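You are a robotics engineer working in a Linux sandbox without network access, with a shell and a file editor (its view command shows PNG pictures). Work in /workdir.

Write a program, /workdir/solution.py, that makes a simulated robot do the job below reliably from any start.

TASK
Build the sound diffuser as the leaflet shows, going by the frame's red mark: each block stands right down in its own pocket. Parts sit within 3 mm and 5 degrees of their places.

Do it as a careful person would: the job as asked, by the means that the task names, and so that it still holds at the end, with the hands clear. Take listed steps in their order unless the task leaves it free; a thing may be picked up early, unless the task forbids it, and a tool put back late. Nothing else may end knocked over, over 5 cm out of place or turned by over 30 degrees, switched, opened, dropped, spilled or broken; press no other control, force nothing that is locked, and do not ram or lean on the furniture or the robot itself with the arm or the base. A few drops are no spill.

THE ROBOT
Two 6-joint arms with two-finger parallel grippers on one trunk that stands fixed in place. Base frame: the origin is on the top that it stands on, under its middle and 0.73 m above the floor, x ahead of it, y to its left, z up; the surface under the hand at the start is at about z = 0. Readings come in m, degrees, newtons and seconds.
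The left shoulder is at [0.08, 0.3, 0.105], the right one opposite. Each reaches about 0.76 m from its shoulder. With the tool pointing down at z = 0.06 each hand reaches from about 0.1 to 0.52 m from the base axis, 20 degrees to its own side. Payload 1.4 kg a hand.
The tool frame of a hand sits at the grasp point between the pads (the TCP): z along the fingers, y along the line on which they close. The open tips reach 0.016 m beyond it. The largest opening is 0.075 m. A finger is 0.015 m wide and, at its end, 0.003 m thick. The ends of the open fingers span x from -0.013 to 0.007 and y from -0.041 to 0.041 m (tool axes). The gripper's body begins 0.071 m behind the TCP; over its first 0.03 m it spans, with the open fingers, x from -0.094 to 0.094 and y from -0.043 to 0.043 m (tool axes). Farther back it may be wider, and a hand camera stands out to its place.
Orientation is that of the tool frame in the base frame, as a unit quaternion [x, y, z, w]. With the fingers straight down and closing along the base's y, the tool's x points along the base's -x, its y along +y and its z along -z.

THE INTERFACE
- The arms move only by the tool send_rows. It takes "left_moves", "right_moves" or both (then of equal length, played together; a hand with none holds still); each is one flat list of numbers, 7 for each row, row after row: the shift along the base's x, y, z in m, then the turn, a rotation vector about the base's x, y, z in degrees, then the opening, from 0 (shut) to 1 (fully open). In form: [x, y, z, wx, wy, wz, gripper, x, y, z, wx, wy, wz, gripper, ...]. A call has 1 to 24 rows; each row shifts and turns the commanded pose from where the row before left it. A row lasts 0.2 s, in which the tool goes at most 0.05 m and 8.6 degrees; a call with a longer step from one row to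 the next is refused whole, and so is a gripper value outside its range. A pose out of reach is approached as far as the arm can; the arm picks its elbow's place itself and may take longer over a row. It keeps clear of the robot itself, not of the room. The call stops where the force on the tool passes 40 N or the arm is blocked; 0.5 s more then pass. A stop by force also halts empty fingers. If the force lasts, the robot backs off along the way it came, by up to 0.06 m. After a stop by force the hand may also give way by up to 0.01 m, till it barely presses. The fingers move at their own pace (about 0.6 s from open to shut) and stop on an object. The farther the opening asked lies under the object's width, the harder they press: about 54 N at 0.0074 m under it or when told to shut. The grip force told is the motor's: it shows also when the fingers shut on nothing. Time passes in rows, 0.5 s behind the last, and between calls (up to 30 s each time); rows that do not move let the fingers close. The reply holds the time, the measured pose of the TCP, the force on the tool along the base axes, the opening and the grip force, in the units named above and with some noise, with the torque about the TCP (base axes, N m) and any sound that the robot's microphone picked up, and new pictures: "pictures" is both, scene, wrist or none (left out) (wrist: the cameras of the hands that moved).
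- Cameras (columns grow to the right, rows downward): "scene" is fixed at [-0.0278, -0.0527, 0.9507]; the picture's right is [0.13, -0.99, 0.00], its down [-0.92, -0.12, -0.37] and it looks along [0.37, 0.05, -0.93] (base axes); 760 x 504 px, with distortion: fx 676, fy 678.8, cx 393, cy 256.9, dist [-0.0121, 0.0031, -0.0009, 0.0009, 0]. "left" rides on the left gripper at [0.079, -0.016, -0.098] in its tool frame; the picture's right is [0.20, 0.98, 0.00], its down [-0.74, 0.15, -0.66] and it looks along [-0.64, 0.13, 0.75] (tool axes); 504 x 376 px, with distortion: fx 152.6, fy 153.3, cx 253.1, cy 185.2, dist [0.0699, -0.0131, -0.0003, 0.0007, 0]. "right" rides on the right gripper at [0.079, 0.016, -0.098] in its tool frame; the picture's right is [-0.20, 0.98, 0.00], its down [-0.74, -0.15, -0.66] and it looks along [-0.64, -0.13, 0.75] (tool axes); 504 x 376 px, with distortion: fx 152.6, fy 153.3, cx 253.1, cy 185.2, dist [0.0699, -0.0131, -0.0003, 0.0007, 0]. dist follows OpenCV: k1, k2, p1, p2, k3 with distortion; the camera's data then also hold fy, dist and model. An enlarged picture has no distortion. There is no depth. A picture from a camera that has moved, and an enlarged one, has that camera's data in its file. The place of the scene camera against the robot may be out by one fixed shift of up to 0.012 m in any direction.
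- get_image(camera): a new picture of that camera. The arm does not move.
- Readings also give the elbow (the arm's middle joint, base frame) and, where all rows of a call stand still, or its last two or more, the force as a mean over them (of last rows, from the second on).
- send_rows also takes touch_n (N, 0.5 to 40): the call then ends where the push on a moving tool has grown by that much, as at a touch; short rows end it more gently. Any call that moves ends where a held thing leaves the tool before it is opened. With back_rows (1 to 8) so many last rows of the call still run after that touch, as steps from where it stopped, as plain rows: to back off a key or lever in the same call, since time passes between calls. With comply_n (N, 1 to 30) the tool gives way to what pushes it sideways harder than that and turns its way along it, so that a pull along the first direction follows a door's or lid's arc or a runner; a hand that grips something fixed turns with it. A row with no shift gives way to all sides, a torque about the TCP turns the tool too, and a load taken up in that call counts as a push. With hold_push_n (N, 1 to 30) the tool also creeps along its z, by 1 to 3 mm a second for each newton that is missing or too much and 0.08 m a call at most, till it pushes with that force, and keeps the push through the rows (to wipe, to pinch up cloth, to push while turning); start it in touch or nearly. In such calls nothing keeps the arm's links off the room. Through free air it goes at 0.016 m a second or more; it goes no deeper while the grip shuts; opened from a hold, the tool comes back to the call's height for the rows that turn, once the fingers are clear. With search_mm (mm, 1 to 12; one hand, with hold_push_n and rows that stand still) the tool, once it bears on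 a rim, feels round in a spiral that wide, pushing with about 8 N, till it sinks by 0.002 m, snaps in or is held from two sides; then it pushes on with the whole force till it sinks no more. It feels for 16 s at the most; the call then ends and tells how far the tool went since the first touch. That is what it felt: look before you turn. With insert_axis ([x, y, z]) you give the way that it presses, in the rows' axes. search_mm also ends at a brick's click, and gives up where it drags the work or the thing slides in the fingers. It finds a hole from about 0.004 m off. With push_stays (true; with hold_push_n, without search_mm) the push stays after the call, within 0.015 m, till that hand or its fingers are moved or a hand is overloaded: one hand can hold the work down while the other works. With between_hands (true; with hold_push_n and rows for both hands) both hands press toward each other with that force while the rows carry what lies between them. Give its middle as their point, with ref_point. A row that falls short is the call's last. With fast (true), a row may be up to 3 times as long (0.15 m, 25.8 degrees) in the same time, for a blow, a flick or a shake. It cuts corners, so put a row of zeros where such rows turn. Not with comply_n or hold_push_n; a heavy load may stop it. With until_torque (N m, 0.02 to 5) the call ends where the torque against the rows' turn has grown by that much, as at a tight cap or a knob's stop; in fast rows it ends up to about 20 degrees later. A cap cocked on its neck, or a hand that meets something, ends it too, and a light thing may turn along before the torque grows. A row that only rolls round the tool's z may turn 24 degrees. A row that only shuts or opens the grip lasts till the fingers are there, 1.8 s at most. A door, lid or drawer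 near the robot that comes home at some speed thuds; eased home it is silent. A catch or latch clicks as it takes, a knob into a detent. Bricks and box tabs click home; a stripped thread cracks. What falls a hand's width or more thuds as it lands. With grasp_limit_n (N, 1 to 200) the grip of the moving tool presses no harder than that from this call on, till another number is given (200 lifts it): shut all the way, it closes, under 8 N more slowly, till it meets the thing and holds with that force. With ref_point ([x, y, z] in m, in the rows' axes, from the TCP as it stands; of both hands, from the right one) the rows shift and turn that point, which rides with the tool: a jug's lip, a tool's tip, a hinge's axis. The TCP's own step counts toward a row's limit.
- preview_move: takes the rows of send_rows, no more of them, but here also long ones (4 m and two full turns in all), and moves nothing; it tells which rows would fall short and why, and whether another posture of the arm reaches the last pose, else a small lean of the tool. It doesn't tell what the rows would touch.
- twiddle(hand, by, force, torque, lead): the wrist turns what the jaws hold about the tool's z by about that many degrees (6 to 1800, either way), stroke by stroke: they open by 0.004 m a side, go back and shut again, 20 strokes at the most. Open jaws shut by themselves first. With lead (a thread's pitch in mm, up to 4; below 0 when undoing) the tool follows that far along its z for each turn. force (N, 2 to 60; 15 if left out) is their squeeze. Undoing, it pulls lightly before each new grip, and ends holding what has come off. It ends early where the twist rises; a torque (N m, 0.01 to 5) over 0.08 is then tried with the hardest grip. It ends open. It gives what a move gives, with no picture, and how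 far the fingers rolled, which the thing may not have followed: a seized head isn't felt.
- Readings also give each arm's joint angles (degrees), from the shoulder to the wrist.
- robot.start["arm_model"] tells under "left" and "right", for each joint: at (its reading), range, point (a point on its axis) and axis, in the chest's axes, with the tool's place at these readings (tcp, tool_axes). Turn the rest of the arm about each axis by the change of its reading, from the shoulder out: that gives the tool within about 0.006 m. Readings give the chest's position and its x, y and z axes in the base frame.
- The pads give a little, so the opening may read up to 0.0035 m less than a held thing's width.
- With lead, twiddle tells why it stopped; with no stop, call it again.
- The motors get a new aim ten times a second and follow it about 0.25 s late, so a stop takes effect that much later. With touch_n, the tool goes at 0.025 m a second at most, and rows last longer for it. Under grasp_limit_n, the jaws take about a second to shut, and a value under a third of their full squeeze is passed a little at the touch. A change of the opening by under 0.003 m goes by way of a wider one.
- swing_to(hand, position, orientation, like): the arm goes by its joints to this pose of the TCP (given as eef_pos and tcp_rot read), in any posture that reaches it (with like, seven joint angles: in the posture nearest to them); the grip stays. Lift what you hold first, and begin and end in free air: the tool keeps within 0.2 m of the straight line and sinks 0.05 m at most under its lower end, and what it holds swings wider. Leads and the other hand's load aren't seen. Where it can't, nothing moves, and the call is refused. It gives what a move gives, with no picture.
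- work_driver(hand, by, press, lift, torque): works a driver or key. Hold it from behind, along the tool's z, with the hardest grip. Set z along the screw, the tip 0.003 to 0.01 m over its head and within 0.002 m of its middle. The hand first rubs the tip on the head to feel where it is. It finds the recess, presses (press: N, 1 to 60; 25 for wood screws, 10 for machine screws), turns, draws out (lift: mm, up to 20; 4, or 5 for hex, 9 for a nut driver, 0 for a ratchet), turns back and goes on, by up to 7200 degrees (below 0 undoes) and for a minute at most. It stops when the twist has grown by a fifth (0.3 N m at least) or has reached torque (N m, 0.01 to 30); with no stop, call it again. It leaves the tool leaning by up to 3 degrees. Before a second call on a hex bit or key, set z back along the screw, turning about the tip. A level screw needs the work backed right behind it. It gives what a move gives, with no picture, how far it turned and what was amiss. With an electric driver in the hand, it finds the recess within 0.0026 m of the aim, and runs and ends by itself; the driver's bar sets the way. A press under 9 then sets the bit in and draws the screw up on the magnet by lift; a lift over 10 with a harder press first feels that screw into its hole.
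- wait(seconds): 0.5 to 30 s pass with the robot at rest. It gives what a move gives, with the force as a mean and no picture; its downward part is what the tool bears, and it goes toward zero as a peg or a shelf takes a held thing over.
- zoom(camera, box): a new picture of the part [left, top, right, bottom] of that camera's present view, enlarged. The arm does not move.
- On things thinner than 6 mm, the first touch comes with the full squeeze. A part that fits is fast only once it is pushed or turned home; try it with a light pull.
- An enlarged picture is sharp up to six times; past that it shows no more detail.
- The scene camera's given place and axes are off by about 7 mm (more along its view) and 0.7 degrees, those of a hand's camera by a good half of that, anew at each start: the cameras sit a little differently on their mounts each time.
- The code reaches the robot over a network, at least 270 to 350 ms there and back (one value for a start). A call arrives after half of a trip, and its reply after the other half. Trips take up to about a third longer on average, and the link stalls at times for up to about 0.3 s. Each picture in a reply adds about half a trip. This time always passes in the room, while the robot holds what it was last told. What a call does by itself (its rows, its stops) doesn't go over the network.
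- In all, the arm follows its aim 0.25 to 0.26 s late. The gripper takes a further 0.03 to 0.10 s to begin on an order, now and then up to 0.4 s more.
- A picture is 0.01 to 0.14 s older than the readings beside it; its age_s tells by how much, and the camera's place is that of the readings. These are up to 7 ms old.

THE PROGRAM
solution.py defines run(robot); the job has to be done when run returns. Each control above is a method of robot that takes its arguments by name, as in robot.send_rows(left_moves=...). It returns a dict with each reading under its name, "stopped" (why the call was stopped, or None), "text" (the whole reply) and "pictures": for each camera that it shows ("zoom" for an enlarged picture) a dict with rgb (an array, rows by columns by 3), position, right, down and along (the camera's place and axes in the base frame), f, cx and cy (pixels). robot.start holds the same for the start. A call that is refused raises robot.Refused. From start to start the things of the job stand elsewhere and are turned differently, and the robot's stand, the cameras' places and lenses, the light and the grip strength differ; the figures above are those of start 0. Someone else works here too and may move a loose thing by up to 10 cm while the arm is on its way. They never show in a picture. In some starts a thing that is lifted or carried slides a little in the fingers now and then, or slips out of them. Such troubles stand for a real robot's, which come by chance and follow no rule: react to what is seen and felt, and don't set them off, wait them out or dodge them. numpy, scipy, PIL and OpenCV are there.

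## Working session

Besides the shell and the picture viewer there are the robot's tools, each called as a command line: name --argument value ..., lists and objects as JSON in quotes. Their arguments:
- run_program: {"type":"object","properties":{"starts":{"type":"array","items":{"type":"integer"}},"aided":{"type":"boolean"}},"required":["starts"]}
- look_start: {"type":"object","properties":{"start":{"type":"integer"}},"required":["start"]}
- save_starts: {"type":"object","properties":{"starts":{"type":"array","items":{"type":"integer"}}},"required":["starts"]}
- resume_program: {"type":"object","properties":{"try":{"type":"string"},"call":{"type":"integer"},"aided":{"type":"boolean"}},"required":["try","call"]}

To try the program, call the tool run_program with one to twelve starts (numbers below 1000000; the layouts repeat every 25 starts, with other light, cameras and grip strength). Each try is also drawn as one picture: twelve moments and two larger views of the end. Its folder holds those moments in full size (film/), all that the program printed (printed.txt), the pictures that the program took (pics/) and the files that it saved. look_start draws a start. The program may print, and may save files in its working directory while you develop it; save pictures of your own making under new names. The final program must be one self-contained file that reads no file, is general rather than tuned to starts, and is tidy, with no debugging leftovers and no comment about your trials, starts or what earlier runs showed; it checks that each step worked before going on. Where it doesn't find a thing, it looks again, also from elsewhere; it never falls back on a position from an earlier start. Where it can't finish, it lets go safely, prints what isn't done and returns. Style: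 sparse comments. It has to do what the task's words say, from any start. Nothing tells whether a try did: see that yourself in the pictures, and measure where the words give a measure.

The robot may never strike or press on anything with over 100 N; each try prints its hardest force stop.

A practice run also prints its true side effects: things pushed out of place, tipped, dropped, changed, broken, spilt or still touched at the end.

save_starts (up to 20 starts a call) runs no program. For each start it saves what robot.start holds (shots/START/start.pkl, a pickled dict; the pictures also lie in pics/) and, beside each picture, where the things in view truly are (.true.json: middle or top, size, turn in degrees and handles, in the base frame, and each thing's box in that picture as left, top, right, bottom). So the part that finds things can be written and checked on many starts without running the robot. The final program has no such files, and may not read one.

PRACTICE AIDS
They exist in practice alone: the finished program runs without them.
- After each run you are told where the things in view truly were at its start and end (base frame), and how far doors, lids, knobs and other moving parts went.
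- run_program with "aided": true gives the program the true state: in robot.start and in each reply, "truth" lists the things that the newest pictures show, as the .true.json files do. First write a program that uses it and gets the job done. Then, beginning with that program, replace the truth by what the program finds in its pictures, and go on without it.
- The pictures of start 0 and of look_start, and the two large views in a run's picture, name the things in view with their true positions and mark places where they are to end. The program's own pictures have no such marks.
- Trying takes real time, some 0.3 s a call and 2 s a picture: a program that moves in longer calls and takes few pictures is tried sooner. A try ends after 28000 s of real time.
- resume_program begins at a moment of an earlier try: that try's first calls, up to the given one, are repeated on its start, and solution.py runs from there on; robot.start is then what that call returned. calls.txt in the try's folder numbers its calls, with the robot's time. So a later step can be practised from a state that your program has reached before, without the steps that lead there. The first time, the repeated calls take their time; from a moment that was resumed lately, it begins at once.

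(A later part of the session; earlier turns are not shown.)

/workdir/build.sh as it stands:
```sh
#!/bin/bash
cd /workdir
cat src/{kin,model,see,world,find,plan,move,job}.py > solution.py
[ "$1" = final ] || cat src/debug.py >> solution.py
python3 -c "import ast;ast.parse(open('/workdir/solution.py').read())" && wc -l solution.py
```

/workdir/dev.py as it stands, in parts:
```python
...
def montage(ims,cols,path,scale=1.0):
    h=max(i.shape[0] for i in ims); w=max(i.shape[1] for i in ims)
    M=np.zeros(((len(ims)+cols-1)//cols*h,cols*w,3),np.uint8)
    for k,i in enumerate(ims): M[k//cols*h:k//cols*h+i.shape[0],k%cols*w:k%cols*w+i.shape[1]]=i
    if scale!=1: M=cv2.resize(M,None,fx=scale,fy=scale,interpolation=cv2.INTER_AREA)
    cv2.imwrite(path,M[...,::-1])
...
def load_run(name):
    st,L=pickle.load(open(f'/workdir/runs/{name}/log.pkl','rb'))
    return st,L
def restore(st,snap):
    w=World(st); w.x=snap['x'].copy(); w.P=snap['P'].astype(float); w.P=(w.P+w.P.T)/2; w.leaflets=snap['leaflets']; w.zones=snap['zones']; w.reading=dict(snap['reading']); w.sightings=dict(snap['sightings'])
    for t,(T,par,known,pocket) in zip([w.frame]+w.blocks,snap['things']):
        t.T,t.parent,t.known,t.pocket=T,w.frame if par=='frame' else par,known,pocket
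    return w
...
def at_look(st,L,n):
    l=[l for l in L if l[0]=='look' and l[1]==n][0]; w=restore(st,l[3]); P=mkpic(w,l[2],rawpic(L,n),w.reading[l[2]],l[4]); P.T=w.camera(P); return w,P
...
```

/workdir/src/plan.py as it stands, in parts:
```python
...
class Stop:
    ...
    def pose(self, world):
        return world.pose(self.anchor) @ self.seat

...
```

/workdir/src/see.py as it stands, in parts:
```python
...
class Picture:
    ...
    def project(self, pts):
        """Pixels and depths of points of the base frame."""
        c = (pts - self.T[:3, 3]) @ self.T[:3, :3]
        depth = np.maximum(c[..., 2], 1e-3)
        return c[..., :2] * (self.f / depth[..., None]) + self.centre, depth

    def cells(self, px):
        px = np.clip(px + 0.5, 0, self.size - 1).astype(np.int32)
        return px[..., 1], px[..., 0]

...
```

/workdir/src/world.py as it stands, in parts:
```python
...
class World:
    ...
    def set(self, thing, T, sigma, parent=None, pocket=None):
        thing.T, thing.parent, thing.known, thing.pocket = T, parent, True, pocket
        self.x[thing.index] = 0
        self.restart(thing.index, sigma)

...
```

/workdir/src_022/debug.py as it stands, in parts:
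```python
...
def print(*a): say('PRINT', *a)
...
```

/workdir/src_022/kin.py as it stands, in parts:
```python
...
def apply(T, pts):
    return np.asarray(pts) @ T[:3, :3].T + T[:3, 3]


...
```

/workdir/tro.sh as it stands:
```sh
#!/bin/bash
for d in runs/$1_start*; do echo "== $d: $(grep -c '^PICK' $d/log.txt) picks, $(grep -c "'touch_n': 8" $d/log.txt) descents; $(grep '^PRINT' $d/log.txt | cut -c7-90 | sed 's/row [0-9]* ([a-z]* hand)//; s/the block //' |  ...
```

run_program --starts '[161,196,197,164,153,149,132,125,127,137,119,186]' --aided true

```text
start 161: the program ran to its end; ended at 837 s after 513 calls; force stops 0; side effects: none; picture: runs/024_start161/film.png
truly, at the start (base frame, m): diffuser frame middle [0.327, -0.086, 0.016], turned -88.0 degrees; short block middle [0.147, -0.078, 0.015], turned -116.0 degrees; short block middle [0.104, 0.025, 0.015], turned -122.0 degrees; short block middle [0.572, 0.188, 0.015], turned -68.0 degrees; short block middle [0.368, 0.144, 0.015], turned -65.0 degrees; medium block middle [0.406, -0.258, 0.028], turned -89.0 degrees; medium block middle [0.306, -0.24, 0.028], turned -98.0 degrees; medium block middle [0.154, 0.144, 0.028], turned -76.0 degrees; medium block middle [0.341, -0.314, 0.028], turned -80.0 degrees; long block middle [0.476, -0.246, 0.04], turned -110.0 degrees; long block middle [0.294, 0.063, 0.04], turned -79.0 degrees; long block middle [0.294, 0.19, 0.04], turned -90.0 degrees; long block middle [0.294, -0.386, 0.04], turned 155.0 degrees; extra long block middle [0.454, -0.334, 0.053], turned -78.0 degrees; extra long block middle [0.188, -0.345, 0.053], turned -88.0 degrees; extra long block middle [0.462, 0.066, 0.053], turned 26.0 degrees
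truly, at the end (base frame, m): diffuser frame middle [0.327, -0.086, 0.016], turned -88.0 degrees; short block middle [0.301, -0.017, 0.033], turned -88.0 degrees; short block middle [0.258, -0.112, 0.033], turned -88.0 degrees; short block middle [0.354, -0.155, 0.033], turned -88.0 degrees; short block middle [0.396, -0.059, 0.033], turned -88.0 degrees; medium block middle [0.304, -0.11, 0.046], turned -88.0 degrees; medium block middle [0.4, -0.153, 0.046], turned -88.0 degrees; medium block middle [0.349, -0.062, 0.046], turned -88.0 degrees; medium block middle [0.254, -0.019, 0.046], turned 2.0 degrees; long block middle [0.256, -0.065, 0.058], turned -87.0 degrees; long block middle [0.394, -0.013, 0.058], turned -88.0 degrees; long block middle [0.306, -0.157, 0.058], turned -88.0 degrees; long block middle [0.352, -0.108, 0.058], turned -178.0 degrees; extra long block middle [0.303, -0.063, 0.071], turned 3.0 degrees; extra long block middle [0.26, -0.159, 0.071], turned 3.0 degrees; extra long block middle [0.398, -0.107, 0.071], turned -88.0 degrees
seated 16 calls 513 sim 836.9 real 1101 cpu 103 troubles ['long block: stopped in row 9 (right hand): the held th', 'extra long block: it has slid in the fingers']

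start 196: the program ran to its end; ended at 921 s after 535 calls; force stops 0; side effects: none; picture: runs/024_start196/film.png
truly, at the start (base frame, m): diffuser frame middle [0.314, -0.053, 0.016], turned -92.0 degrees; short block middle [0.069, -0.111, 0.015], turned 11.0 degrees; short block middle [0.151, -0.009, 0.015], turned -117.0 degrees; short block middle [0.521, 0.197, 0.015], turned 96.0 degrees; short block middle [0.474, 0.004, 0.015], turned -93.0 degrees; medium block middle [0.37, -0.255, 0.028], turned -116.0 degrees; medium block middle [0.284, -0.222, 0.028], turned -85.0 degrees; medium block middle [0.12, 0.089, 0.028], turned -144.0 degrees; medium block middle [0.287, -0.302, 0.028], turned -61.0 degrees; long block middle [0.441, -0.206, 0.04], turned -79.0 degrees; long block middle [0.313, 0.108, 0.04], turned -83.0 degrees; long block middle [0.3, 0.172, 0.04], turned -98.0 degrees; long block middle [0.394, -0.338, 0.04], turned 79.0 degrees; extra long block middle [0.459, -0.299, 0.053], turned -98.0 degrees; extra long block middle [0.217, -0.315, 0.053], turned -75.0 degrees; extra long block middle [0.473, 0.074, 0.053], turned 38.0 degrees
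truly, at the end (base frame, m): diffuser frame middle [0.314, -0.053, 0.016], turned -92.0 degrees; short block middle [0.386, -0.033, 0.033], turned -2.0 degrees; short block middle [0.335, -0.124, 0.033], turned 178.0 degrees; short block middle [0.293, 0.017, 0.033], turned 88.0 degrees; short block middle [0.243, -0.074, 0.033], turned -91.0 degrees; medium block middle [0.29, -0.076, 0.046], turned -92.0 degrees; medium block middle [0.383, -0.126, 0.046], turned -92.0 degrees; medium block middle [0.339, -0.031, 0.046], turned -92.0 degrees; medium block middle [0.247, 0.019, 0.046], turned -92.0 degrees; long block middle [0.245, -0.028, 0.058], turned -2.0 degrees; long block middle [0.387, 0.014, 0.058], turned -92.0 degrees; long block middle [0.337, -0.078, 0.058], turned -92.0 degrees; long block middle [0.289, -0.123, 0.058], turned 88.0 degrees; extra long block middle [0.384, -0.079, 0.071], turned -92.0 degrees; extra long block middle [0.292, -0.029, 0.071], turned -2.0 degrees; extra long block middle [0.242, -0.121, 0.071], turned 178.0 degrees
seated 16 calls 535 sim 920.9 real 1186 cpu 116 troubles ['extra long block: stopped in row 7 (left hand): the he', 'extra long block: stopped in row 9 (left hand): the he']

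start 197: the program ran to its end; ended at 748 s after 481 calls; force stops 0; side effects: none; picture: runs/024_start197/film.png
truly, at the start (base frame, m): diffuser frame middle [0.346, -0.001, 0.016], turned -92.0 degrees; short block middle [0.124, -0.063, 0.015], turned -134.0 degrees; short block middle [0.157, 0.017, 0.015], turned -122.0 degrees; short block middle [0.575, 0.243, 0.015], turned -146.0 degrees; short block middle [0.38, 0.153, 0.015], turned -101.0 degrees; medium block middle [0.367, -0.182, 0.028], turned -93.0 degrees; medium block middle [0.266, -0.18, 0.028], turned -82.0 degrees; medium block middle [0.24, 0.247, 0.028], turned 6.0 degrees; medium block middle [0.306, -0.293, 0.028], turned -79.0 degrees; long block middle [0.459, -0.191, 0.04], turned -68.0 degrees; long block middle [0.29, 0.158, 0.04], turned -65.0 degrees; long block middle [0.303, 0.231, 0.04], turned -86.0 degrees; long block middle [0.379, -0.294, 0.04], turned -86.0 degrees; extra long block middle [0.46, -0.296, 0.053], turned -61.0 degrees; extra long block middle [0.118, -0.17, 0.053], turned -130.0 degrees; extra long block middle [0.461, 0.17, 0.053], turned -88.0 degrees
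truly, at the end (base frame, m): diffuser frame middle [0.346, -0.001, 0.016], turned -92.0 degrees; short block middle [0.367, -0.072, 0.033], turned 179.0 degrees; short block middle [0.275, -0.023, 0.033], turned 178.0 degrees; short block middle [0.417, 0.02, 0.033], turned 178.0 degrees; short block middle [0.325, 0.069, 0.033], turned -92.0 degrees; medium block middle [0.414, -0.073, 0.046], turned -91.0 degrees; medium block middle [0.322, -0.024, 0.046], turned -2.0 degrees; medium block middle [0.37, 0.022, 0.046], turned -2.0 degrees; medium block middle [0.277, 0.071, 0.046], turned -91.0 degrees; long block middle [0.276, 0.024, 0.058], turned -2.0 degrees; long block middle [0.369, -0.025, 0.058], turned -91.0 degrees; long block middle [0.418, 0.067, 0.058], turned -92.0 degrees; long block middle [0.321, -0.071, 0.058], turned -2.0 degrees; extra long block middle [0.416, -0.026, 0.071], turned -1.0 degrees; extra long block middle [0.274, -0.069, 0.071], turned -91.0 degrees; extra long block middle [0.323, 0.023, 0.071], turned -92.0 degrees
seated 16 calls 481 sim 747.7 real 993 cpu 86 troubles []

start 164: the program ran to its end; ended at 817 s after 479 calls; force stops 0; side effects: none; picture: runs/024_start164/film.png
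truly, at the start (base frame, m): diffuser frame middle [0.343, -0.004, 0.016], turned -87.0 degrees; short block middle [0.184, -0.159, 0.015], turned -24.0 degrees; short block middle [0.179, 0.001, 0.015], turned -42.0 degrees; short block middle [0.542, 0.247, 0.015], turned -9.0 degrees; short block middle [0.348, 0.153, 0.015], turned -85.0 degrees; medium block middle [0.365, -0.17, 0.028], turned -77.0 degrees; medium block middle [0.187, -0.085, 0.028], turned -92.0 degrees; medium block middle [0.192, 0.197, 0.028], turned 167.0 degrees; medium block middle [0.256, -0.165, 0.028], turned -84.0 degrees; long block middle [0.465, -0.209, 0.04], turned -115.0 degrees; long block middle [0.285, 0.16, 0.04], turned -86.0 degrees; long block middle [0.303, 0.27, 0.04], turned -91.0 degrees; long block middle [0.398, -0.297, 0.04], turned -178.0 degrees; extra long block middle [0.481, -0.296, 0.053], turned 127.0 degrees; extra long block middle [0.221, -0.257, 0.053], turned -85.0 degrees; extra long block middle [0.456, 0.157, 0.053], turned -96.0 degrees
truly, at the end (base frame, m): diffuser frame middle [0.343, -0.004, 0.016], turned -87.0 degrees; short block middle [0.317, 0.065, 0.033], turned -87.0 degrees; short block middle [0.37, -0.073, 0.033], turned -88.0 degrees; short block middle [0.274, -0.031, 0.033], turned -87.0 degrees; short block middle [0.412, 0.022, 0.033], turned -88.0 degrees; medium block middle [0.416, -0.071, 0.046], turned -87.0 degrees; medium block middle [0.321, -0.028, 0.046], turned -87.0 degrees; medium block middle [0.365, 0.02, 0.046], turned -178.0 degrees; medium block middle [0.27, 0.063, 0.046], turned 2.0 degrees; long block middle [0.323, -0.076, 0.058], turned -87.0 degrees; long block middle [0.41, 0.069, 0.058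], turned -87.0 degrees; long block middle [0.367, -0.026, 0.058], turned -88.0 degrees; long block middle [0.272, 0.016, 0.058], turned -87.0 degrees; extra long block middle [0.414, -0.024, 0.071], turned -177.0 degrees; extra long block middle [0.276, -0.077, 0.071], turned -88.0 degrees; extra long block middle [0.319, 0.018, 0.071], turned -88.0 degrees
seated 16 calls 479 sim 817.0 real 1105 cpu 107 troubles []

start 153: the program ran to its end; ended at 743 s after 462 calls; force stops 0; side effects: none; picture: runs/024_start153/film.png
truly, at the start (base frame, m): diffuser frame middle [0.369, 0.029, 0.016], turned -100.0 degrees; short block middle [0.193, -0.081, 0.015], turned 100.0 degrees; short block middle [0.124, 0.17, 0.015], turned -48.0 degrees; short block middle [0.556, 0.283, 0.015], turned 3.0 degrees; short block middle [0.381, 0.193, 0.015], turned -98.0 degrees; medium block middle [0.372, -0.139, 0.028], turned -65.0 degrees; medium block middle [0.268, -0.138, 0.028], turned -117.0 degrees; medium block middle [0.228, 0.272, 0.028], turned -71.0 degrees; medium block middle [0.246, -0.233, 0.028], turned -94.0 degrees; long block middle [0.47, -0.176, 0.04], turned -96.0 degrees; long block middle [0.289, 0.202, 0.04], turned -67.0 degrees; long block middle [0.331, 0.295, 0.04], turned 21.0 degrees; long block middle [0.376, -0.22, 0.04], turned -100.0 degrees; extra long block middle [0.442, -0.27, 0.053], turned -106.0 degrees; extra long block middle [0.127, -0.072, 0.053], turned 8.0 degrees; extra long block middle [0.454, 0.196, 0.053], turned -75.0 degrees
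truly, at the end (base frame, m): diffuser frame middle [0.368, 0.029, 0.016], turned -100.0 degrees; short block middle [0.38, -0.044, 0.033], turned 80.0 degrees; short block middle [0.296, 0.018, 0.033], turned -10.0 degrees; short block middle [0.358, 0.102, 0.033], turned -100.0 degrees; short block middle [0.442, 0.039, 0.033], turned -100.0 degrees; medium block middle [0.311, 0.109, 0.046], turned -10.0 degrees; medium block middle [0.342, 0.009, 0.046], turned -100.0 degrees; medium block middle [0.396, 0.047, 0.046], turned -100.0 degrees; medium block middle [0.426, -0.052, 0.046], turned -100.0 degrees; long block middle [0.303, 0.063, 0.058], turned -100.0 degrees; long block middle [0.388, 0.002, 0.058], turned -100.0 degrees; long block middle [0.45, 0.086, 0.058], turned -10.0 degrees; long block middle [0.333, -0.037, 0.058], turned -100.0 degrees; extra long block middle [0.349, 0.056, 0.071], turned -100.0 degrees; extra long block middle [0.404, 0.093, 0.071], turned 80.0 degrees; extra long block middle [0.288, -0.028, 0.071], turned -100.0 degrees
seated 16 calls 462 sim 742.7 real 981 cpu 77 troubles []

start 149: the program ran to its end; ended at 695 s after 421 calls; force stops 0; side effects: none; picture: runs/024_start149/film.png
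truly, at the start (base frame, m): diffuser frame middle [0.324, -0.073, 0.016], turned -91.0 degrees; short block middle [0.168, -0.086, 0.015], turned -52.0 degrees; short block middle [0.122, 0.039, 0.015], turned -164.0 degrees; short block middle [0.398, 0.104, 0.015], turned -71.0 degrees; medium block middle [0.369, -0.242, 0.028], turned -113.0 degrees; medium block middle [0.267, -0.236, 0.028], turned -123.0 degrees; medium block middle [0.112, 0.127, 0.028], turned -68.0 degrees; medium block middle [0.291, -0.337, 0.028], turned -103.0 degrees; long block middle [0.439, -0.234, 0.04], turned -16.0 degrees; long block middle [0.303, 0.09, 0.04], turned -76.0 degrees; long block middle [0.271, 0.176, 0.04], turned -97.0 degrees; long block middle [0.37, -0.31, 0.04], turned -88.0 degrees; extra long block middle [0.45, -0.358, 0.053], turned -101.0 degrees; extra long block middle [0.199, -0.315, 0.053], turned -117.0 degrees; extra long block middle [0.47, 0.108, 0.053], turned -83.0 degrees; extra long block middle [0.374, 0.181, 0.053], turned -75.0 degrees
truly, at the end (base frame, m): diffuser frame middle [0.324, -0.073, 0.016], turned -91.0 degrees; short block middle [0.395, -0.051, 0.033], turned -91.0 degrees; short block middle [0.303, -0.003, 0.033], turned 179.0 degrees; short block middle [0.347, -0.144, 0.033], turned 89.0 degrees; short block middle [0.254, -0.095, 0.033], turned -91.0 degrees; medium block middle [0.393, -0.145, 0.046], turned -92.0 degrees; medium block middle [0.256, -0.002, 0.046], turned -91.0 degrees; medium block middle [0.348, -0.051, 0.046], turned -1.0 degrees; medium block middle [0.3, -0.096, 0.046], turned -91.0 degrees; long block middle [0.3, -0.143, 0.058], turned -1.0 degrees; long block middle [0.396, -0.004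, 0.058], turned -91.0 degrees; long block middle [0.347, -0.097, 0.058], turned -91.0 degrees; long block middle [0.255, -0.049, 0.058], turned -1.0 degrees; extra long block middle [0.253, -0.142, 0.071], turned -91.0 degrees; extra long block middle [0.394, -0.098, 0.071], turned -91.0 degrees; extra long block middle [0.302, -0.049, 0.071], turned -92.0 degrees
seated 16 calls 421 sim 695.2 real 908 cpu 66 troubles ['short block: a block is not where it was', 'short block: stopped in row 3 (left hand): the held th']

start 132: the program ran to its end; ended at 648 s after 407 calls; force stops 0; side effects: none; picture: runs/024_start132/film.png
truly, at the start (base frame, m): diffuser frame middle [0.335, 0.029, 0.016], turned -88.0 degrees; short block middle [0.174, -0.022, 0.015], turned 136.0 degrees; short block middle [0.263, 0.223, 0.015], turned -80.0 degrees; short block middle [0.518, 0.302, 0.015], turned -178.0 degrees; short block middle [0.368, 0.231, 0.015], turned -78.0 degrees; medium block middle [0.394, -0.162, 0.028], turned -60.0 degrees; medium block middle [0.294, -0.141, 0.028], turned -127.0 degrees; medium block middle [0.19, 0.311, 0.028], turned 110.0 degrees; medium block middle [0.306, -0.228, 0.028], turned -94.0 degrees; long block middle [0.468, -0.115, 0.04], turned -94.0 degrees; long block middle [0.175, 0.112, 0.04], turned -86.0 degrees; long block middle [0.312, 0.31, 0.04], turned 27.0 degrees; long block middle [0.379, -0.277, 0.04], turned -166.0 degrees; extra long block middle [0.478, -0.252, 0.053], turned -96.0 degrees; extra long block middle [0.204, -0.222, 0.053], turned -89.0 degrees; extra long block middle [0.457, 0.204, 0.053], turned -68.0 degrees
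truly, at the end (base frame, m): diffuser frame middle [0.335, 0.029, 0.016], turned -88.0 degrees; short block middle [0.31, 0.099, 0.033], turned -178.0 degrees; short block middle [0.405, 0.054, 0.033], turned -88.0 degrees; short block middle [0.266, 0.003, 0.033], turned -178.0 degrees; short block middle [0.361, -0.04, 0.033], turned -88.0 degrees; medium block middle [0.263, 0.097, 0.046], turned 2.0 degrees; medium block middle [0.408, -0.039, 0.046], turned -88.0 degrees; medium block middle [0.313, 0.005, 0.046], turned 2.0 degrees; medium block middle [0.358, 0.053, 0.046], turned -88.0 degrees; long block middle [0.314, -0.042, 0.058], turned -88.0 degrees; long block middle [0.264, 0.05, 0.058], turned -88.0 degrees; long block middle [0.403, 0.101, 0.058], turned 2.0 degrees; long block middle [0.359, 0.006, 0.058], turned -88.0 degrees; extra long block middle [0.406, 0.008, 0.071], turned -88.0 degrees; extra long block middle [0.268, -0.044, 0.071], turned -88.0 degrees; extra long block middle [0.357, 0.1, 0.071], turned -88.0 degrees
seated 16 calls 407 sim 648.0 real 872 cpu 62 troubles []

start 125: the program ran to its end; ended at 812 s after 507 calls; force stops 0; side effects: none; picture: runs/024_start125/film.png
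truly, at the start (base frame, m): diffuser frame middle [0.275, 0.037, 0.016], turned -89.0 degrees; short block middle [0.177, -0.158, 0.015], turned -58.0 degrees; short block middle [0.113, 0.113, 0.015], turned -77.0 degrees; short block middle [0.413, 0.343, 0.015], turned -94.0 degrees; short block middle [0.436, 0.119, 0.015], turned -107.0 degrees; medium block middle [0.458, -0.029, 0.028], turned -91.0 degrees; medium block middle [0.394, -0.152, 0.028], turned -103.0 degrees; medium block middle [0.157, 0.288, 0.028], turned -114.0 degrees; medium block middle [0.312, -0.253, 0.028], turned -77.0 degrees; long block middle [0.474, -0.106, 0.04], turned 72.0 degrees; long block middle [0.316, 0.208, 0.04], turned -95.0 degrees; long block middle [0.323, 0.301, 0.04], turned -107.0 degrees; long block middle [0.393, -0.256, 0.04], turned -102.0 degrees; extra long block middle [0.482, -0.246, 0.053], turned -96.0 degrees; extra long block middle [0.231, -0.254, 0.053], turned -70.0 degrees; extra long block middle [0.448, 0.197, 0.053], turned 27.0 degrees
truly, at the end (base frame, m): diffuser frame middle [0.275, 0.037, 0.016], turned -89.0 degrees; short block middle [0.205, 0.012, 0.033], turned 1.0 degrees; short block middle [0.3, -0.032, 0.033], turned -89.0 degrees; short block middle [0.25, 0.107, 0.033], turned -178.0 degrees; short block middle [0.344, 0.062, 0.033], turned -89.0 degrees; medium block middle [0.298, 0.061, 0.046], turned -89.0 degrees; medium block middle [0.347, -0.032, 0.046], turned -89.0 degrees; medium block middle [0.203, 0.106, 0.046], turned 1.0 degrees; medium block middle [0.252, 0.014, 0.046], turned -89.0 degrees; long block middle [0.299, 0.014, 0.058], turned 92.0 degrees; long block middle [0.343, 0.109, 0.058],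 turned -89.0 degrees; long block middle [0.254, -0.034, 0.058], turned -179.0 degrees; long block middle [0.205, 0.059, 0.058], turned 2.0 degrees; extra long block middle [0.251, 0.06, 0.071], turned -178.0 degrees; extra long block middle [0.207, -0.035, 0.071], turned 1.0 degrees; extra long block middle [0.345, 0.015, 0.071], turned 1.0 degrees
seated 16 calls 507 sim 811.6 real 1024 cpu 75 troubles ['extra long block: stopped in row 9 (right hand): the h', 'extra long block: stopped in row 9 (right hand): the h']

start 127: the program ran to its end; ended at 809 s after 475 calls; force stops 0; side effects: none; picture: runs/024_start127/film.png
truly, at the start (base frame, m): diffuser frame middle [0.299, 0.031, 0.016], turned -86.0 degrees; short block middle [0.163, -0.139, 0.015], turned -96.0 degrees; short block middle [0.133, 0.14, 0.015], turned -82.0 degrees; short block middle [0.436, 0.28, 0.015], turned 71.0 degrees; short block middle [0.375, 0.183, 0.015], turned -92.0 degrees; medium block middle [0.364, -0.169, 0.028], turned -104.0 degrees; medium block middle [0.279, -0.144, 0.028], turned -94.0 degrees; medium block middle [0.146, 0.283, 0.028], turned -169.0 degrees; medium block middle [0.237, -0.25, 0.028], turned -48.0 degrees; long block middle [0.456, -0.108, 0.04], turned -86.0 degrees; long block middle [0.292, 0.187, 0.04], turned -96.0 degrees; long block middle [0.257, 0.316, 0.04], turned -74.0 degrees; long block middle [0.404, -0.275, 0.04], turned 159.0 degrees; extra long block middle [0.462, -0.201, 0.053], turned -100.0 degrees; extra long block middle [0.147, -0.216, 0.053], turned -77.0 degrees; extra long block middle [0.46, 0.198, 0.053], turned -97.0 degrees
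truly, at the end (base frame, m): diffuser frame middle [0.299, 0.031, 0.016], turned -86.0 degrees; short block middle [0.231, 0.003, 0.033], turned -87.0 degrees; short block middle [0.326, -0.038, 0.033], turned -87.0 degrees; short block middle [0.271, 0.1, 0.033], turned 4.0 degrees; short block middle [0.367, 0.058, 0.033], turned -86.0 degrees; medium block middle [0.277, 0.006, 0.046], turned -86.0 degrees; medium block middle [0.373, -0.035, 0.046], turned -86.0 degrees; medium block middle [0.224, 0.096, 0.046], turned -177.0 degrees; medium block middle [0.32, 0.056, 0.046], turned 4.0 degrees; long block middle [0.227, 0.05, 0.058], turned 4.0 degrees; long block middle [0.364, 0.105, 0.058], turned -86.0 degrees; long block middle [0.28, -0.041, 0.058], turned -176.0 degrees; long block middle [0.324, 0.009, 0.058], turned -175.0 degrees; extra long block middle [0.274, 0.052, 0.071], turned -87.0 degrees; extra long block middle [0.234, -0.044, 0.071], turned -86.0 degrees; extra long block middle [0.37, 0.012, 0.071], turned -87.0 degrees
seated 16 calls 475 sim 808.9 real 1017 cpu 75 troubles ['long block: a block is not where it was', 'extra long block: stopped in row 7 (right hand): the h']

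start 137: the program ran to its end; ended at 741 s after 445 calls; force stops 0; side effects: none; picture: runs/024_start137/film.png
truly, at the start (base frame, m): diffuser frame middle [0.238, -0.028, 0.016], turned -92.0 degrees; short block middle [0.063, -0.078, 0.015], turned 106.0 degrees; short block middle [0.138, 0.137, 0.015], turned -55.0 degrees; short block middle [0.413, 0.249, 0.015], turned -91.0 degrees; short block middle [0.325, 0.14, 0.015], turned -97.0 degrees; medium block middle [0.344, -0.206, 0.028], turned -78.0 degrees; medium block middle [0.265, -0.188, 0.028], turned -130.0 degrees; medium block middle [0.172, 0.244, 0.028], turned -107.0 degrees; medium block middle [0.155, -0.29, 0.028], turned -75.0 degrees; long block middle [0.395, -0.138, 0.04], turned -80.0 degrees; long block middle [0.252, 0.16, 0.04], turned -78.0 degrees; long block middle [0.255, 0.255, 0.04], turned -71.0 degrees; long block middle [0.361, -0.297, 0.04], turned -96.0 degrees; extra long block middle [0.444, -0.291, 0.053], turned -115.0 degrees; extra long block middle [0.084, -0.145, 0.053], turned -87.0 degrees; extra long block middle [0.402, 0.072, 0.053], turned -81.0 degrees
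truly, at the end (base frame, m): diffuser frame middle [0.238, -0.028, 0.016], turned -92.0 degrees; short block middle [0.167, -0.049, 0.033], turned 88.0 degrees; short block middle [0.309, -0.007, 0.033], turned -2.0 degrees; short block middle [0.217, 0.043, 0.033], turned -92.0 degrees; short block middle [0.258, -0.098, 0.033], turned -92.0 degrees; medium block middle [0.305, -0.101, 0.046], turned -92.0 degrees; medium block middle [0.171, 0.045, 0.046], turned -3.0 degrees; medium block middle [0.262, -0.005, 0.046], turned 178.0 degrees; medium block middle [0.214, -0.05, 0.046], turned -2.0 degrees; long block middle [0.169, -0.002, 0.058], turned -2.0 degrees; long block middle [0.212, -0.097, 0.058], turned -92.0 degrees; long block middle [0.26, -0.052, 0.058], turned -93.0 degrees; long block middle [0.311, 0.04, 0.058], turned -2.0 degrees; extra long block middle [0.165, -0.095, 0.071], turned -92.0 degrees; extra long block middle [0.307, -0.053, 0.071], turned -2.0 degrees; extra long block middle [0.264, 0.042, 0.071], turned -93.0 degrees
seated 16 calls 445 sim 740.4 real 969 cpu 73 troubles ['short block: the block is not made out', 'medium block: a block is not where it was']

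start 119: the program ran to its end; ended at 690 s after 426 calls; force stops 0; side effects: none; picture: runs/024_start119/film.png
truly, at the start (base frame, m): diffuser frame middle [0.359, 0.042, 0.016], turned -85.0 degrees; short block middle [0.146, -0.175, 0.015], turned -73.0 degrees; short block middle [0.171, 0.132, 0.015], turned -130.0 degrees; short block middle [0.475, 0.286, 0.015], turned -94.0 degrees; short block middle [0.383, 0.193, 0.015], turned -95.0 degrees; medium block middle [0.381, -0.184, 0.028], turned -80.0 degrees; medium block middle [0.288, -0.148, 0.028], turned -106.0 degrees; medium block middle [0.152, 0.305, 0.028], turned 8.0 degrees; medium block middle [0.241, -0.25, 0.028], turned -94.0 degrees; long block middle [0.461, -0.144, 0.04], turned -106.0 degrees; long block middle [0.311, 0.198, 0.04], turned -73.0 degrees; long block middle [0.282, 0.303, 0.04], turned -79.0 degrees; long block middle [0.313, -0.299, 0.04], turned -126.0 degrees; extra long block middle [0.472, -0.26, 0.053], turned -55.0 degrees; extra long block middle [0.093, -0.101, 0.053], turned -86.0 degrees; extra long block middle [0.458, 0.195, 0.053], turned -91.0 degrees
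truly, at the end (base frame, m): diffuser frame middle [0.359, 0.042, 0.016], turned -85.0 degrees; short block middle [0.291, 0.013, 0.033], turned -85.0 degrees; short block middle [0.389, -0.026, 0.033], turned -175.0 degrees; short block middle [0.427, 0.072, 0.033], turned -84.0 degrees; short block middle [0.329, 0.11, 0.033], turned -85.0 degrees; medium block middle [0.436, -0.021, 0.046], turned -85.0 degrees; medium block middle [0.283, 0.105, 0.046], turned -85.0 degrees; medium block middle [0.38, 0.068, 0.046], turned 5.0 degrees; medium block middle [0.338, 0.017, 0.046], turned -85.0 degrees; long block middle [0.287, 0.059, 0.058], turned -85.0 degrees; long block middle [0.423, 0.118, 0.058], turned -85.0 degrees; long block middle [0.343, -0.03, 0.058], turned -85.0 degrees; long block middle [0.385, 0.021, 0.058], turned -85.0 degrees; extra long block middle [0.334, 0.063, 0.071], turned 5.0 degrees; extra long block middle [0.296, -0.034, 0.071], turned -85.0 degrees; extra long block middle [0.431, 0.025, 0.071], turned -85.0 degrees
seated 16 calls 426 sim 690.0 real 919 cpu 69 troubles []

start 186: the program ran to its end; ended at 832 s after 487 calls; force stops 0; side effects: none; picture: runs/024_start186/film.png
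truly, at the start (base frame, m): diffuser frame middle [0.327, -0.086, 0.016], turned -88.0 degrees; short block middle [0.147, -0.078, 0.015], turned -116.0 degrees; short block middle [0.104, 0.025, 0.015], turned -122.0 degrees; short block middle [0.572, 0.188, 0.015], turned -68.0 degrees; short block middle [0.368, 0.144, 0.015], turned -65.0 degrees; medium block middle [0.406, -0.258, 0.028], turned -89.0 degrees; medium block middle [0.306, -0.24, 0.028], turned -98.0 degrees; medium block middle [0.154, 0.144, 0.028], turned -76.0 degrees; medium block middle [0.341, -0.314, 0.028], turned -80.0 degrees; long block middle [0.476, -0.246, 0.04], turned -110.0 degrees; long block middle [0.294, 0.063, 0.04], turned -79.0 degrees; long block middle [0.294, 0.19, 0.04], turned -90.0 degrees; long block middle [0.294, -0.386, 0.04], turned 155.0 degrees; extra long block middle [0.454, -0.334, 0.053], turned -78.0 degrees; extra long block middle [0.188, -0.345, 0.053], turned -88.0 degrees; extra long block middle [0.462, 0.066, 0.053], turned 26.0 degrees
truly, at the end (base frame, m): diffuser frame middle [0.327, -0.086, 0.016], turned -88.0 degrees; short block middle [0.301, -0.017, 0.033], turned -177.0 degrees; short block middle [0.396, -0.059, 0.033], turned -178.0 degrees; short block middle [0.353, -0.155, 0.033], turned -88.0 degrees; short block middle [0.258, -0.112, 0.033], turned -88.0 degrees; medium block middle [0.304, -0.11, 0.046], turned -88.0 degrees; medium block middle [0.4, -0.153, 0.046], turned -88.0 degrees; medium block middle [0.349, -0.061, 0.046], turned -88.0 degrees; medium block middle [0.254, -0.018, 0.046], turned 2.0 degrees; long block middle [0.256, -0.066, 0.058], turned -88.0 degrees; long block middle [0.394, -0.013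, 0.058], turned -88.0 degrees; long block middle [0.351, -0.108, 0.058], turned -87.0 degrees; long block middle [0.306, -0.157, 0.058], turned -177.0 degrees; extra long block middle [0.303, -0.064, 0.071], turned 2.0 degrees; extra long block middle [0.348, -0.015, 0.071], turned 2.0 degrees; extra long block middle [0.398, -0.106, 0.071], turned 2.0 degrees
seated 16 calls 487 sim 831.8 real 1064 cpu 90 troubles ['extra long block: stopped in row 8 (left hand): the he']
```

```bash
cd /workdir && ./tro.sh 024; ls; ls shots | wc -l; grep -n -A14 '^SLIDE' runs/024_start161/log.txt | cut -c1-220 | head -60
```

```text
== runs/024_start119: 17 picks, 16 descents; 1 All sixteen blocks stand in their pockets.;
== runs/024_start125: 20 picks, 18 descents; 2 extra long block: stopped in : the held thing left the tool; the c;1 All sixteen blocks stand in their pockets.;
== runs/024_start127: 20 picks, 16 descents; 1 long block: a block is not where it was;1 extra long block: stopped in : the held thing left the tool; the c;1 All sixteen blocks stand in their pockets.;
== runs/024_start132: 16 picks, 18 descents; 1 All sixteen blocks stand in their pockets.;
== runs/024_start137: 19 picks, 16 descents; 1 short block: is not made out;1 medium block: a block is not where it was;1 All sixteen blocks stand in their pockets.;
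== runs/024_start149: 17 picks, 16 descents; 1 short block: stopped in : the held thing left the tool; the command;1 short block: a block is not where it was;1 All sixteen blocks stand in their pockets.;
== runs/024_start153: 18 picks, 16 descents; 1 All sixteen blocks stand in their pockets.;
== runs/024_start161: 20 picks, 20 descents; 1 long block: stopped in : the held thing left the tool; the command;1 extra long block: it has slid in the fingers;1 All sixteen blocks stand in their pockets.;
== runs/024_start164: 19 picks, 16 descents; 1 All sixteen blocks stand in their pockets.;
== runs/024_start186: 20 picks, 16 descents; 1 extra long block: stopped in : the held thing left the tool; the co;1 All sixteen blocks stand in their pockets.;
== runs/024_start196: 22 picks, 16 descents; 2 extra long block: stopped in : the held thing left the tool; the co;1 All sixteen blocks stand in their pockets.;
== runs/024_start197: 19 picks, 16 descents; 1 All sixteen blocks stand in their pockets.;
a.txt
b.txt
build.sh
dev.py
dry.py
fake.py
m.png
o1.txt
o2.txt
pics
replay.py
runs
self.pkl
shots
solution.py
solution_012.py
src
src_012
src_014
src_021
src_022
start0
t1.py
t10.py
t11.py
t12.py
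t13.py
t14.py
t15.py
t16.py
t17.py
t18.py
t19.py
t2.py
t20.py
t21.py
t22.py
t23.py
t24.py
t3.py
t30.py
t31.py
t32.py
t33.py
t34.py
t4.py
t40.py
t41.py
t42.py
t43.py
t44.py
t45.py
t46.py
t47.py
t48.py
t49.py
t5.py
t50.py
t51.py
t52.py
t53.py
t54.py
t55.py
t56.py
t57.py
t58.py
t59.py
t6.py
t60.py
t61.py
t62.py
t63.py
t64.py
t65.py
t66.py
t67.py
t68.py
t69.py
t7.py
t70.py
t71.py
t72.py
t73.py
t74.py
t75.py
t76.py
t77.py
t78.py
t8.py
t9.py
tmp
tools.py
tro.sh
33
253:SLIDE to [450.0, 160.0, 15.0]
254-  #181 t335 l 3   tcp [108.0, -116.0, 153.0] miss [1.3, -0.7, -1.4] F [-0.6, -0.8, -0.4] gap 0.0 
255-  #182 t341 l 24   tcp [592.0, 199.0, 103.0] miss [-0.5, -0.7, 5.2] F [-0.4, 0.1, 0.6] gap 0.0 
256-  #183 look l f 203 drift [-1.7, -0.6, -0.3]
257-      see frame None [-0.0, 0.0, 0.0] [0.0, -0.0, -0.0]
258-  #184 t343 l 4   tcp [595.0, 200.0, 67.0] miss [1.3, 0.4, -0.9] F [0.0, 0.0, 0.0] gap 0.0 
259-  #185 look l f 408 drift [-1.8, -0.5, -2.1]
260-      see frame None [0.0, 0.0, -0.0] [-0.0, -0.0, 0.0]
261-  #186 t345 l 3 {'touch_n': 12}  tcp [596.0, 199.0, 50.0] miss [2.6, -0.9, 2.1] F [0.0, -1.5, 0.4] gap 0.0 
262-  #187 t346 l 2 {'touch_n': 12}  tcp [594.0, 200.0, 38.0] miss [0.1, 0.1, -0.1] F [0.0, 0.3, 0.3] gap 0.0 
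263-  #188 t348 l 3   tcp [594.0, 200.0, 38.0] miss [-0.1, 0.0, 0.0] F [-0.1, -0.3, 0.8] gap 0.0 
264-  #189 t353 l 23   tcp [480.0, 166.0, 36.0] miss [10.5, 1.1, 7.7] F [2.0, 0.9, 1.4] gap 0.0 
265-  #190 t354 l 3   tcp [480.0, 166.0, 36.0] miss [-0.5, 0.0, 0.0] F [1.8, 0.4, 1.0] gap 0.0 
266-  #191 t355 l 2   tcp [481.0, 167.0, 36.0] miss [-3.8, -0.3, -0.3] F [-1.5, 0.4, 1.7] gap 0.0 
267-  #192 t357 l 5   tcp [475.0, 169.0, 53.0] miss [-6.1, 1.6, -13.0] F [0.1, 1.0, -0.2] gap 0.0 
```

View /workdir/runs/024_start161/film.png

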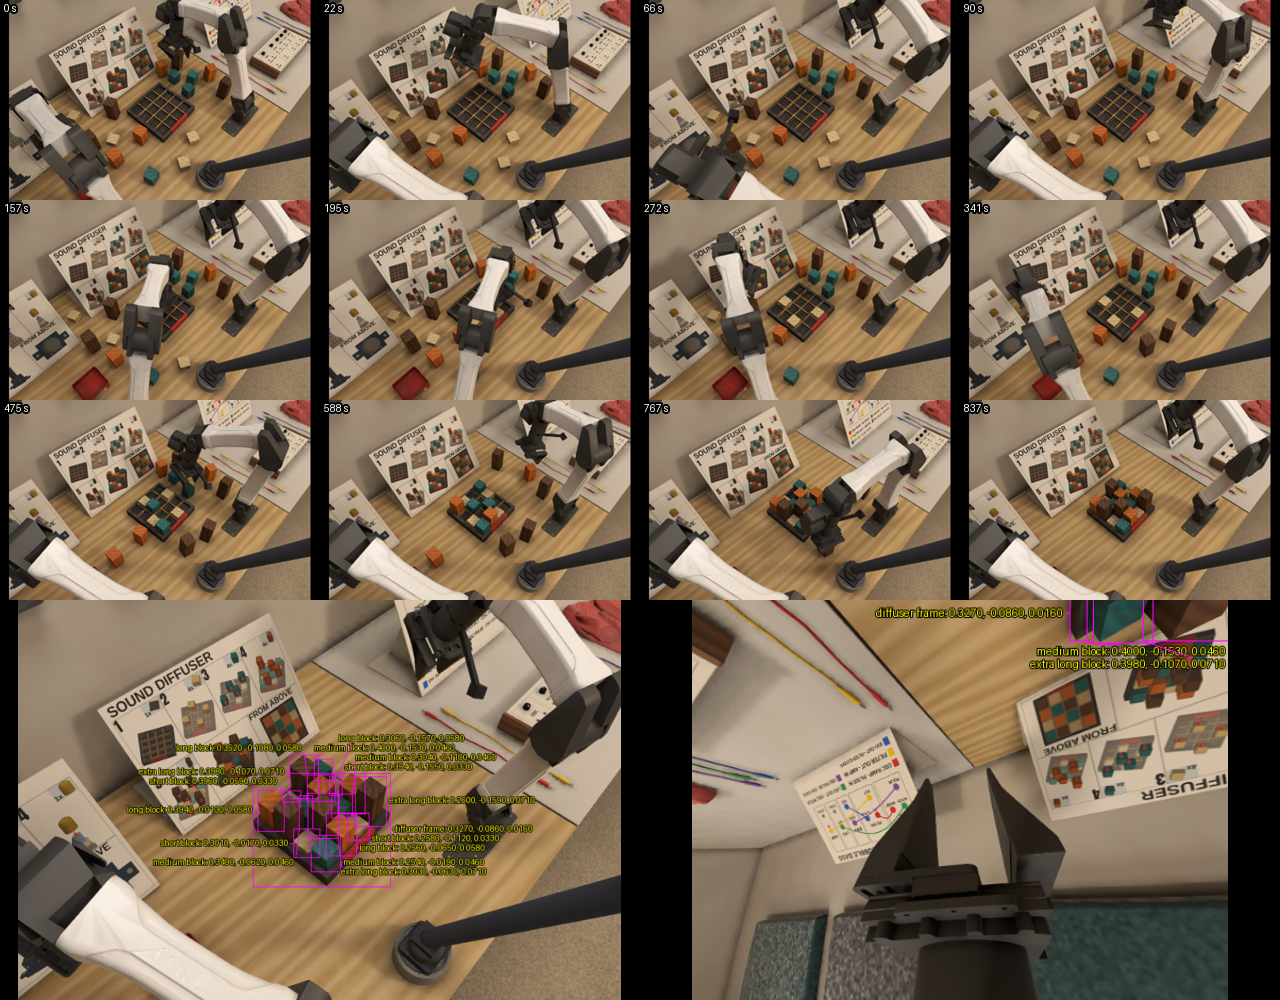

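```bash
cd /workdir; ls shots; cat t77.py t78.py | head -60
```

```text
0
1
10
11
12
13
14
15
16
17
18
19
2
20
21
22
23
24
25
26
27
28
29
3
30
31
32
4
5
6
7
8
9
exec(open('dev.py').read())
st,L=load_run('023_start136'); ims=[]
ls=[l[1] for l in L if l[0]=='look']; print(ls)
for n in [n for n in ls if 136<n<160][:6]:
    w,P=at_look(st,L,n); im=P.rgb.copy()
    for T in w.leaflets:
        c=apply(T,(LEAFLET[0]+LEAFLET[1])/2+CORNERS*(LEAFLET[1]-LEAFLET[0])/2)
        for a in range(8):
            for b in range(a):
                if bin(a^b).count('1')==1:
                    pts=np.linspace(c[a],c[b],60); pts=pts[pts[:,2]>-.001]; px,d=P.project(pts)
                    for u in px[(d>.02)&(np.abs(px).max(1)<2000)]: cv2.circle(im,tuple(int(v) for v in u),1,(0,255,0),-1)
    cv2.putText(im,str(n),(5,20),0,.6,(255,0,0),2); ims.append(im)
montage(ims,3,'m.png',.9)
exec(open('dev.py').read())
def hk(T,kind,way,tip,lead,yaw,tilt,lean):
    R = turns(Z, yaw) @ turns(X, tilt) @ tool_axes(0, lean)
    corners = np.hstack([finger_corners(0, side).reshape(-1, 4, 3) for side in (1, -1)])
    pts = np.linspace(corners[:3], corners[1:4], 5).reshape(-1, 3) @ R.transpose(0, 2, 1)
    box = apply(T, CORNERS * FINE[kind].bounds[1])
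    lift = tip - pts[..., Z].min(1)
    ahead = np.where(pts[..., Z] + lift[:, None] < box[:, Z].max(), pts @ way, -1)
    foremost = ahead > ahead.max(1, keepdims=True) - 0.0015
    touch = (pts * foremost[..., None]).sum(1) / foremost.sum(1)[:, None]
    behind = T[:3, 3] - way * (.021/np.abs(way@T[:3,:2]).max() + lead)
    return pose(R, np.c_[(behind - touch)[:, :2], lift])
for name in sys.argv[1:]:
    j,w,st,L=job_at(name,0); b=[b for b in w.blocks if b.known and not b.pocket and b.kind==0][0]; T=w.pose(b); h='left'
    for hh in HANDS: w.reading[hh]=w.kin[hh].forward(PARK[hh])
    loose=[o for o in w.blocks if not o.pocket]; P=Planner(w,h,0,None,loose)
    print(name,(T[:3,3]*1000).round(),round(yaw_of(T)/RAD)%90,[ (S[:2,3]*1000).round() for S in w.leaflets])
    way=np.array([-math.cos(.22),-math.sin(.22),0])
    for tip,lead in ((.018,.005),(.023,.004),(.029,.002),(.029,-.01)):
        ang=RANDOM.uniform([0,-45,-70],[360,45,70],(9000,3))*RAD
        tools=hk(T,0,way,tip,lead,*ang.T)
        qs=[w.angles(h,t,4*RAD) for t in tools]; i=np.flatnonzero([q is not None for q in qs])
        room=np.concatenate([P.clearance([qs[k] for k in c]) for c in np.array_split(i,10)]); o=np.argsort(-room)[:2]
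        print('   ',tip,lead,len(i),(room>.008).sum(),*['| %.4f %s %s'%(room[k],(ang[i[k]]/RAD).round(),(qs[i[k]]/RAD).round()) for k in o])
```

```bash
cd /workdir && cat > t79.py <<'EOF'
exec(open('dev.py').read())
ims=[]; done=set()
for d in sorted(glob.glob('runs/02[1-4]_start*'),reverse=True):
    name=d.split('/')[1]; n0=int(name.split('start')[1])
    if n0%25 in done: continue
    done.add(n0%25)
    st,L=load_run(name); w=restore(st,[l for l in L if l[0]=='pick'][0][3]); F=w.pose(w.frame)
    if not w.leaflets: continue
    T=min(w.leaflets,key=lambda T:abs(T[1,3]-F[1,3]))
    ys,zs=np.meshgrid(np.linspace(-.085,-.215,130),np.linspace(.14,.0,140)); pts=apply(T,np.c_[0*ys.ravel(),ys.ravel(),zs.ravel()]); best=None
    for l in [l for l in L if l[0]=='look'][:16]:
        ww,P=at_look(st,L,l[1]); px,dep=P.project(pts); ok=P.usable[P.cells(px)].mean()
        area=cv2.contourArea(px[[0,129,-1,-130]].astype('f4')); s=ok**8*area**.5
        if best is None or s>best[0]: best=(s,cv2.remap(P.rgb,px.reshape(140,130,2).astype('f4'),None,cv2.INTER_CUBIC))
    im=cv2.resize(best[1],None,fx=1.4,fy=1.4); cv2.putText(im,str(n0),(3,14),0,.5,(255,0,0),2); ims.append(im)
montage(ims,7,'m.png'); print(sorted(done))
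EOF
timeout 550 python3 t79.py
```

```text
[0, 1, 2, 3, 4, 5, 6, 7, 8, 9, 10, 11, 12, 13, 14, 17, 18, 19, 20, 21, 22, 23, 24]
```

View /workdir/m.png

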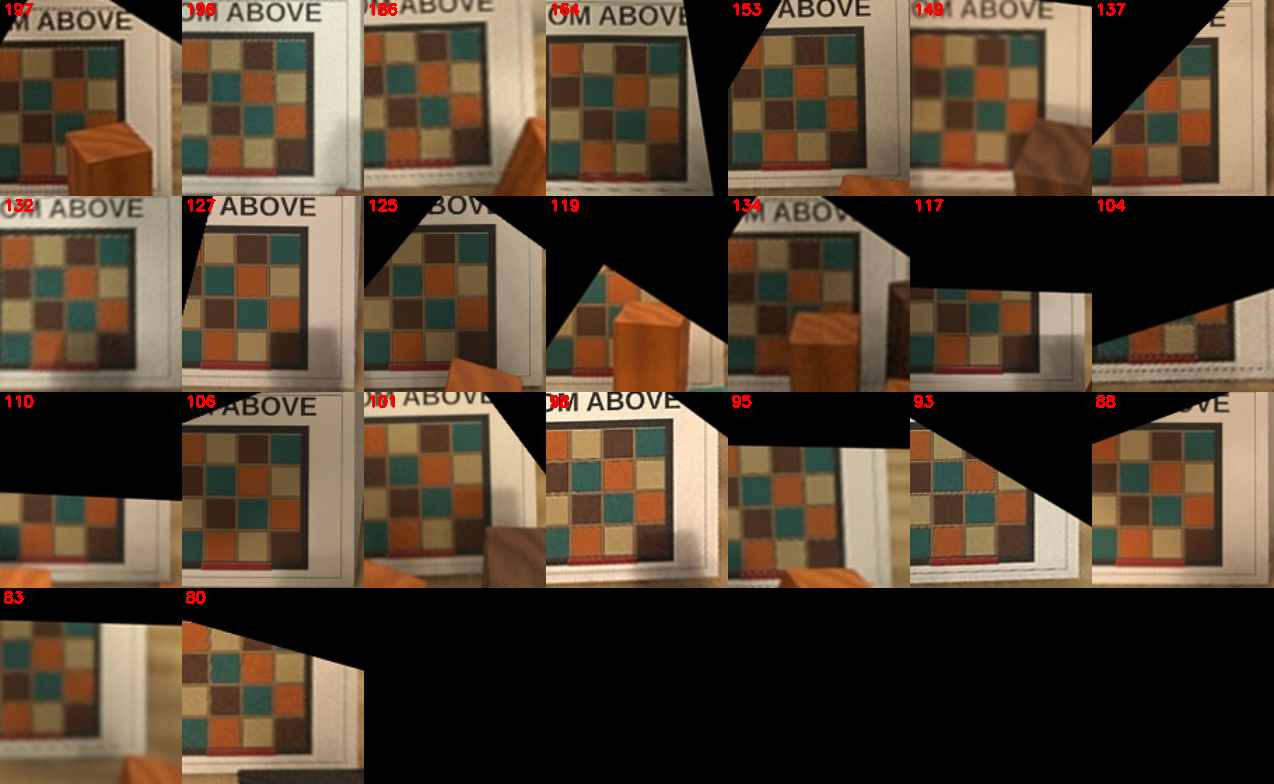

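```bash
cd /workdir && grep -l Traceback runs/02*/log.txt; ./build.sh final && cp -r src src_024 && python3 - <<'EOF'
import ast,re,collections
s=open('/workdir/solution.py').read(); t=ast.parse(s)
uses=collections.Counter()
for n in ast.walk(t):
    if isinstance(n,ast.Name) and isinstance(n.ctx,ast.Load): uses[n.id]+=1
    if isinstance(n,ast.Attribute) and isinstance(n.ctx,ast.Load): uses[n.attr]+=1
for n in ast.walk(t):
    if isinstance(n,(ast.FunctionDef,ast.ClassDef)) and not uses[n.name] and not n.name.startswith('__'): print('unused def',n.name)
    if isinstance(n,ast.Attribute) and isinstance(n.ctx,ast.Store) and not uses[n.attr]: print('unused attr',n.attr,n.lineno)
for n in t.body:
    if isinstance(n,ast.Assign):
        for m in ast.walk(n):
            if isinstance(m,ast.Name) and isinstance(m.ctx,ast.Store) and not uses[m.id]: print('unused const',m.id)
for f in ast.walk(t):
    if isinstance(f,ast.FunctionDef):
        ld={n.id for n in ast.walk(f) if isinstance(n,ast.Name) and isinstance(n.ctx,ast.Load)}
        st={n.id for n in ast.walk(f) if isinstance(n,ast.Name) and isinstance(n.ctx,ast.Store)}|{a.arg for a in f.args.args}
        if st-ld-{'_','self'}: print(f.name,st-ld-{'_','self'})
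print([ (i+1,len(l)) for i,l in enumerate(s.split('\n')) if len(l)>124])
EOF
```

```text
runs/020_start63/log.txt
2018 solution.py
unused def yaw_of
unused def run
[(734, 127), (1353, 130), (1677, 125)]
```

```bash
cd /workdir && grep -n "wrap(" solution.py; grep -A30 Traceback runs/020_start63/log.txt | tail -8; awk 'length>120 {print FILENAME": "FNR": "length}' src/{kin,model,see,world,find,plan,move,job}.py; grep -n "UPRIGHT\|LYING\|APPROACH\|GATE\|\.told\|self\.rgb\|\.rest(" solution.py | wc -l; grep -n "#" solution.py | grep -v -- '-----'
```

```text
79:def wrap(a, period=2 * math.pi):
1399:        return self.wrap(pic, hand)
1401:    def wrap(self, pic, hand):
1452:        self.first = [self.arms.wrap(robot.start["pictures"][h], h) for h in HANDS]
  File "solution.py", line 1964, in g
    if before: before(self, *a, **k)
               ~~~~~~^^^^^^^^^^^^^^^
  File "solution.py", line 2024, in _b_step
    if _tm.time() - _T0 > _LIMIT: raise _Late()
                                  ^^^^^^^^^^^^^
<run_path>._Late

src/see.py: 137: 121
src/see.py: 148: 121
src/see.py: 216: 121
src/world.py: 152: 127
src/find.py: 118: 122
src/plan.py: 268: 124
src/plan.py: 351: 123
src/move.py: 49: 130
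src/move.py: 119: 121
src/job.py: 197: 122
src/job.py: 248: 125
src/job.py: 280: 124
src/job.py: 585: 121
13
160:# The leaflet's view from above: the far row first, left to right, the red mark nearest.
228:# A leaflet and its stand: x out of its back, z up its face from the middle of its lower edge.
251:# A finger's cross-sections in mm: z, the edge that faces away from the camera, the thickness.
309:# Log colours as brightness, red against green and green against blue; and weighted for finding edges.
312:# Each material's tones against the table's, lit and shaded, with their spread.
401:        # Where red or green is clipped, a bright material's tones may be this much higher than they look.
526:        # A rounded edge shows where the line of sight grazes it; a crease shows at its middle.
564:        # The edge lies where the light, not its logarithm, changes fastest.
960:# The controller keeps about OWN_ROOM round these cores of the mast's foot, the arm's base and the upper arm.
1107:# A hook's tip starts this high and this far behind the block, and bears down by SINK as it draws.
1356:        # An arm that is in the way now will be parked before this one moves.
1438:# How far a thing may have shifted unnoticed: on the table, in the fingers, in its pocket.
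1658:# Heights of a block's foot over the pocket's floor: just above the rim, and deep enough to let go.
1660:# Tilts at which a block is put on the table; a short one that is let go on its edge settles upright.
1880:            # It stands on the rim: the next try allows for the way the arm drifts on its way down.
```

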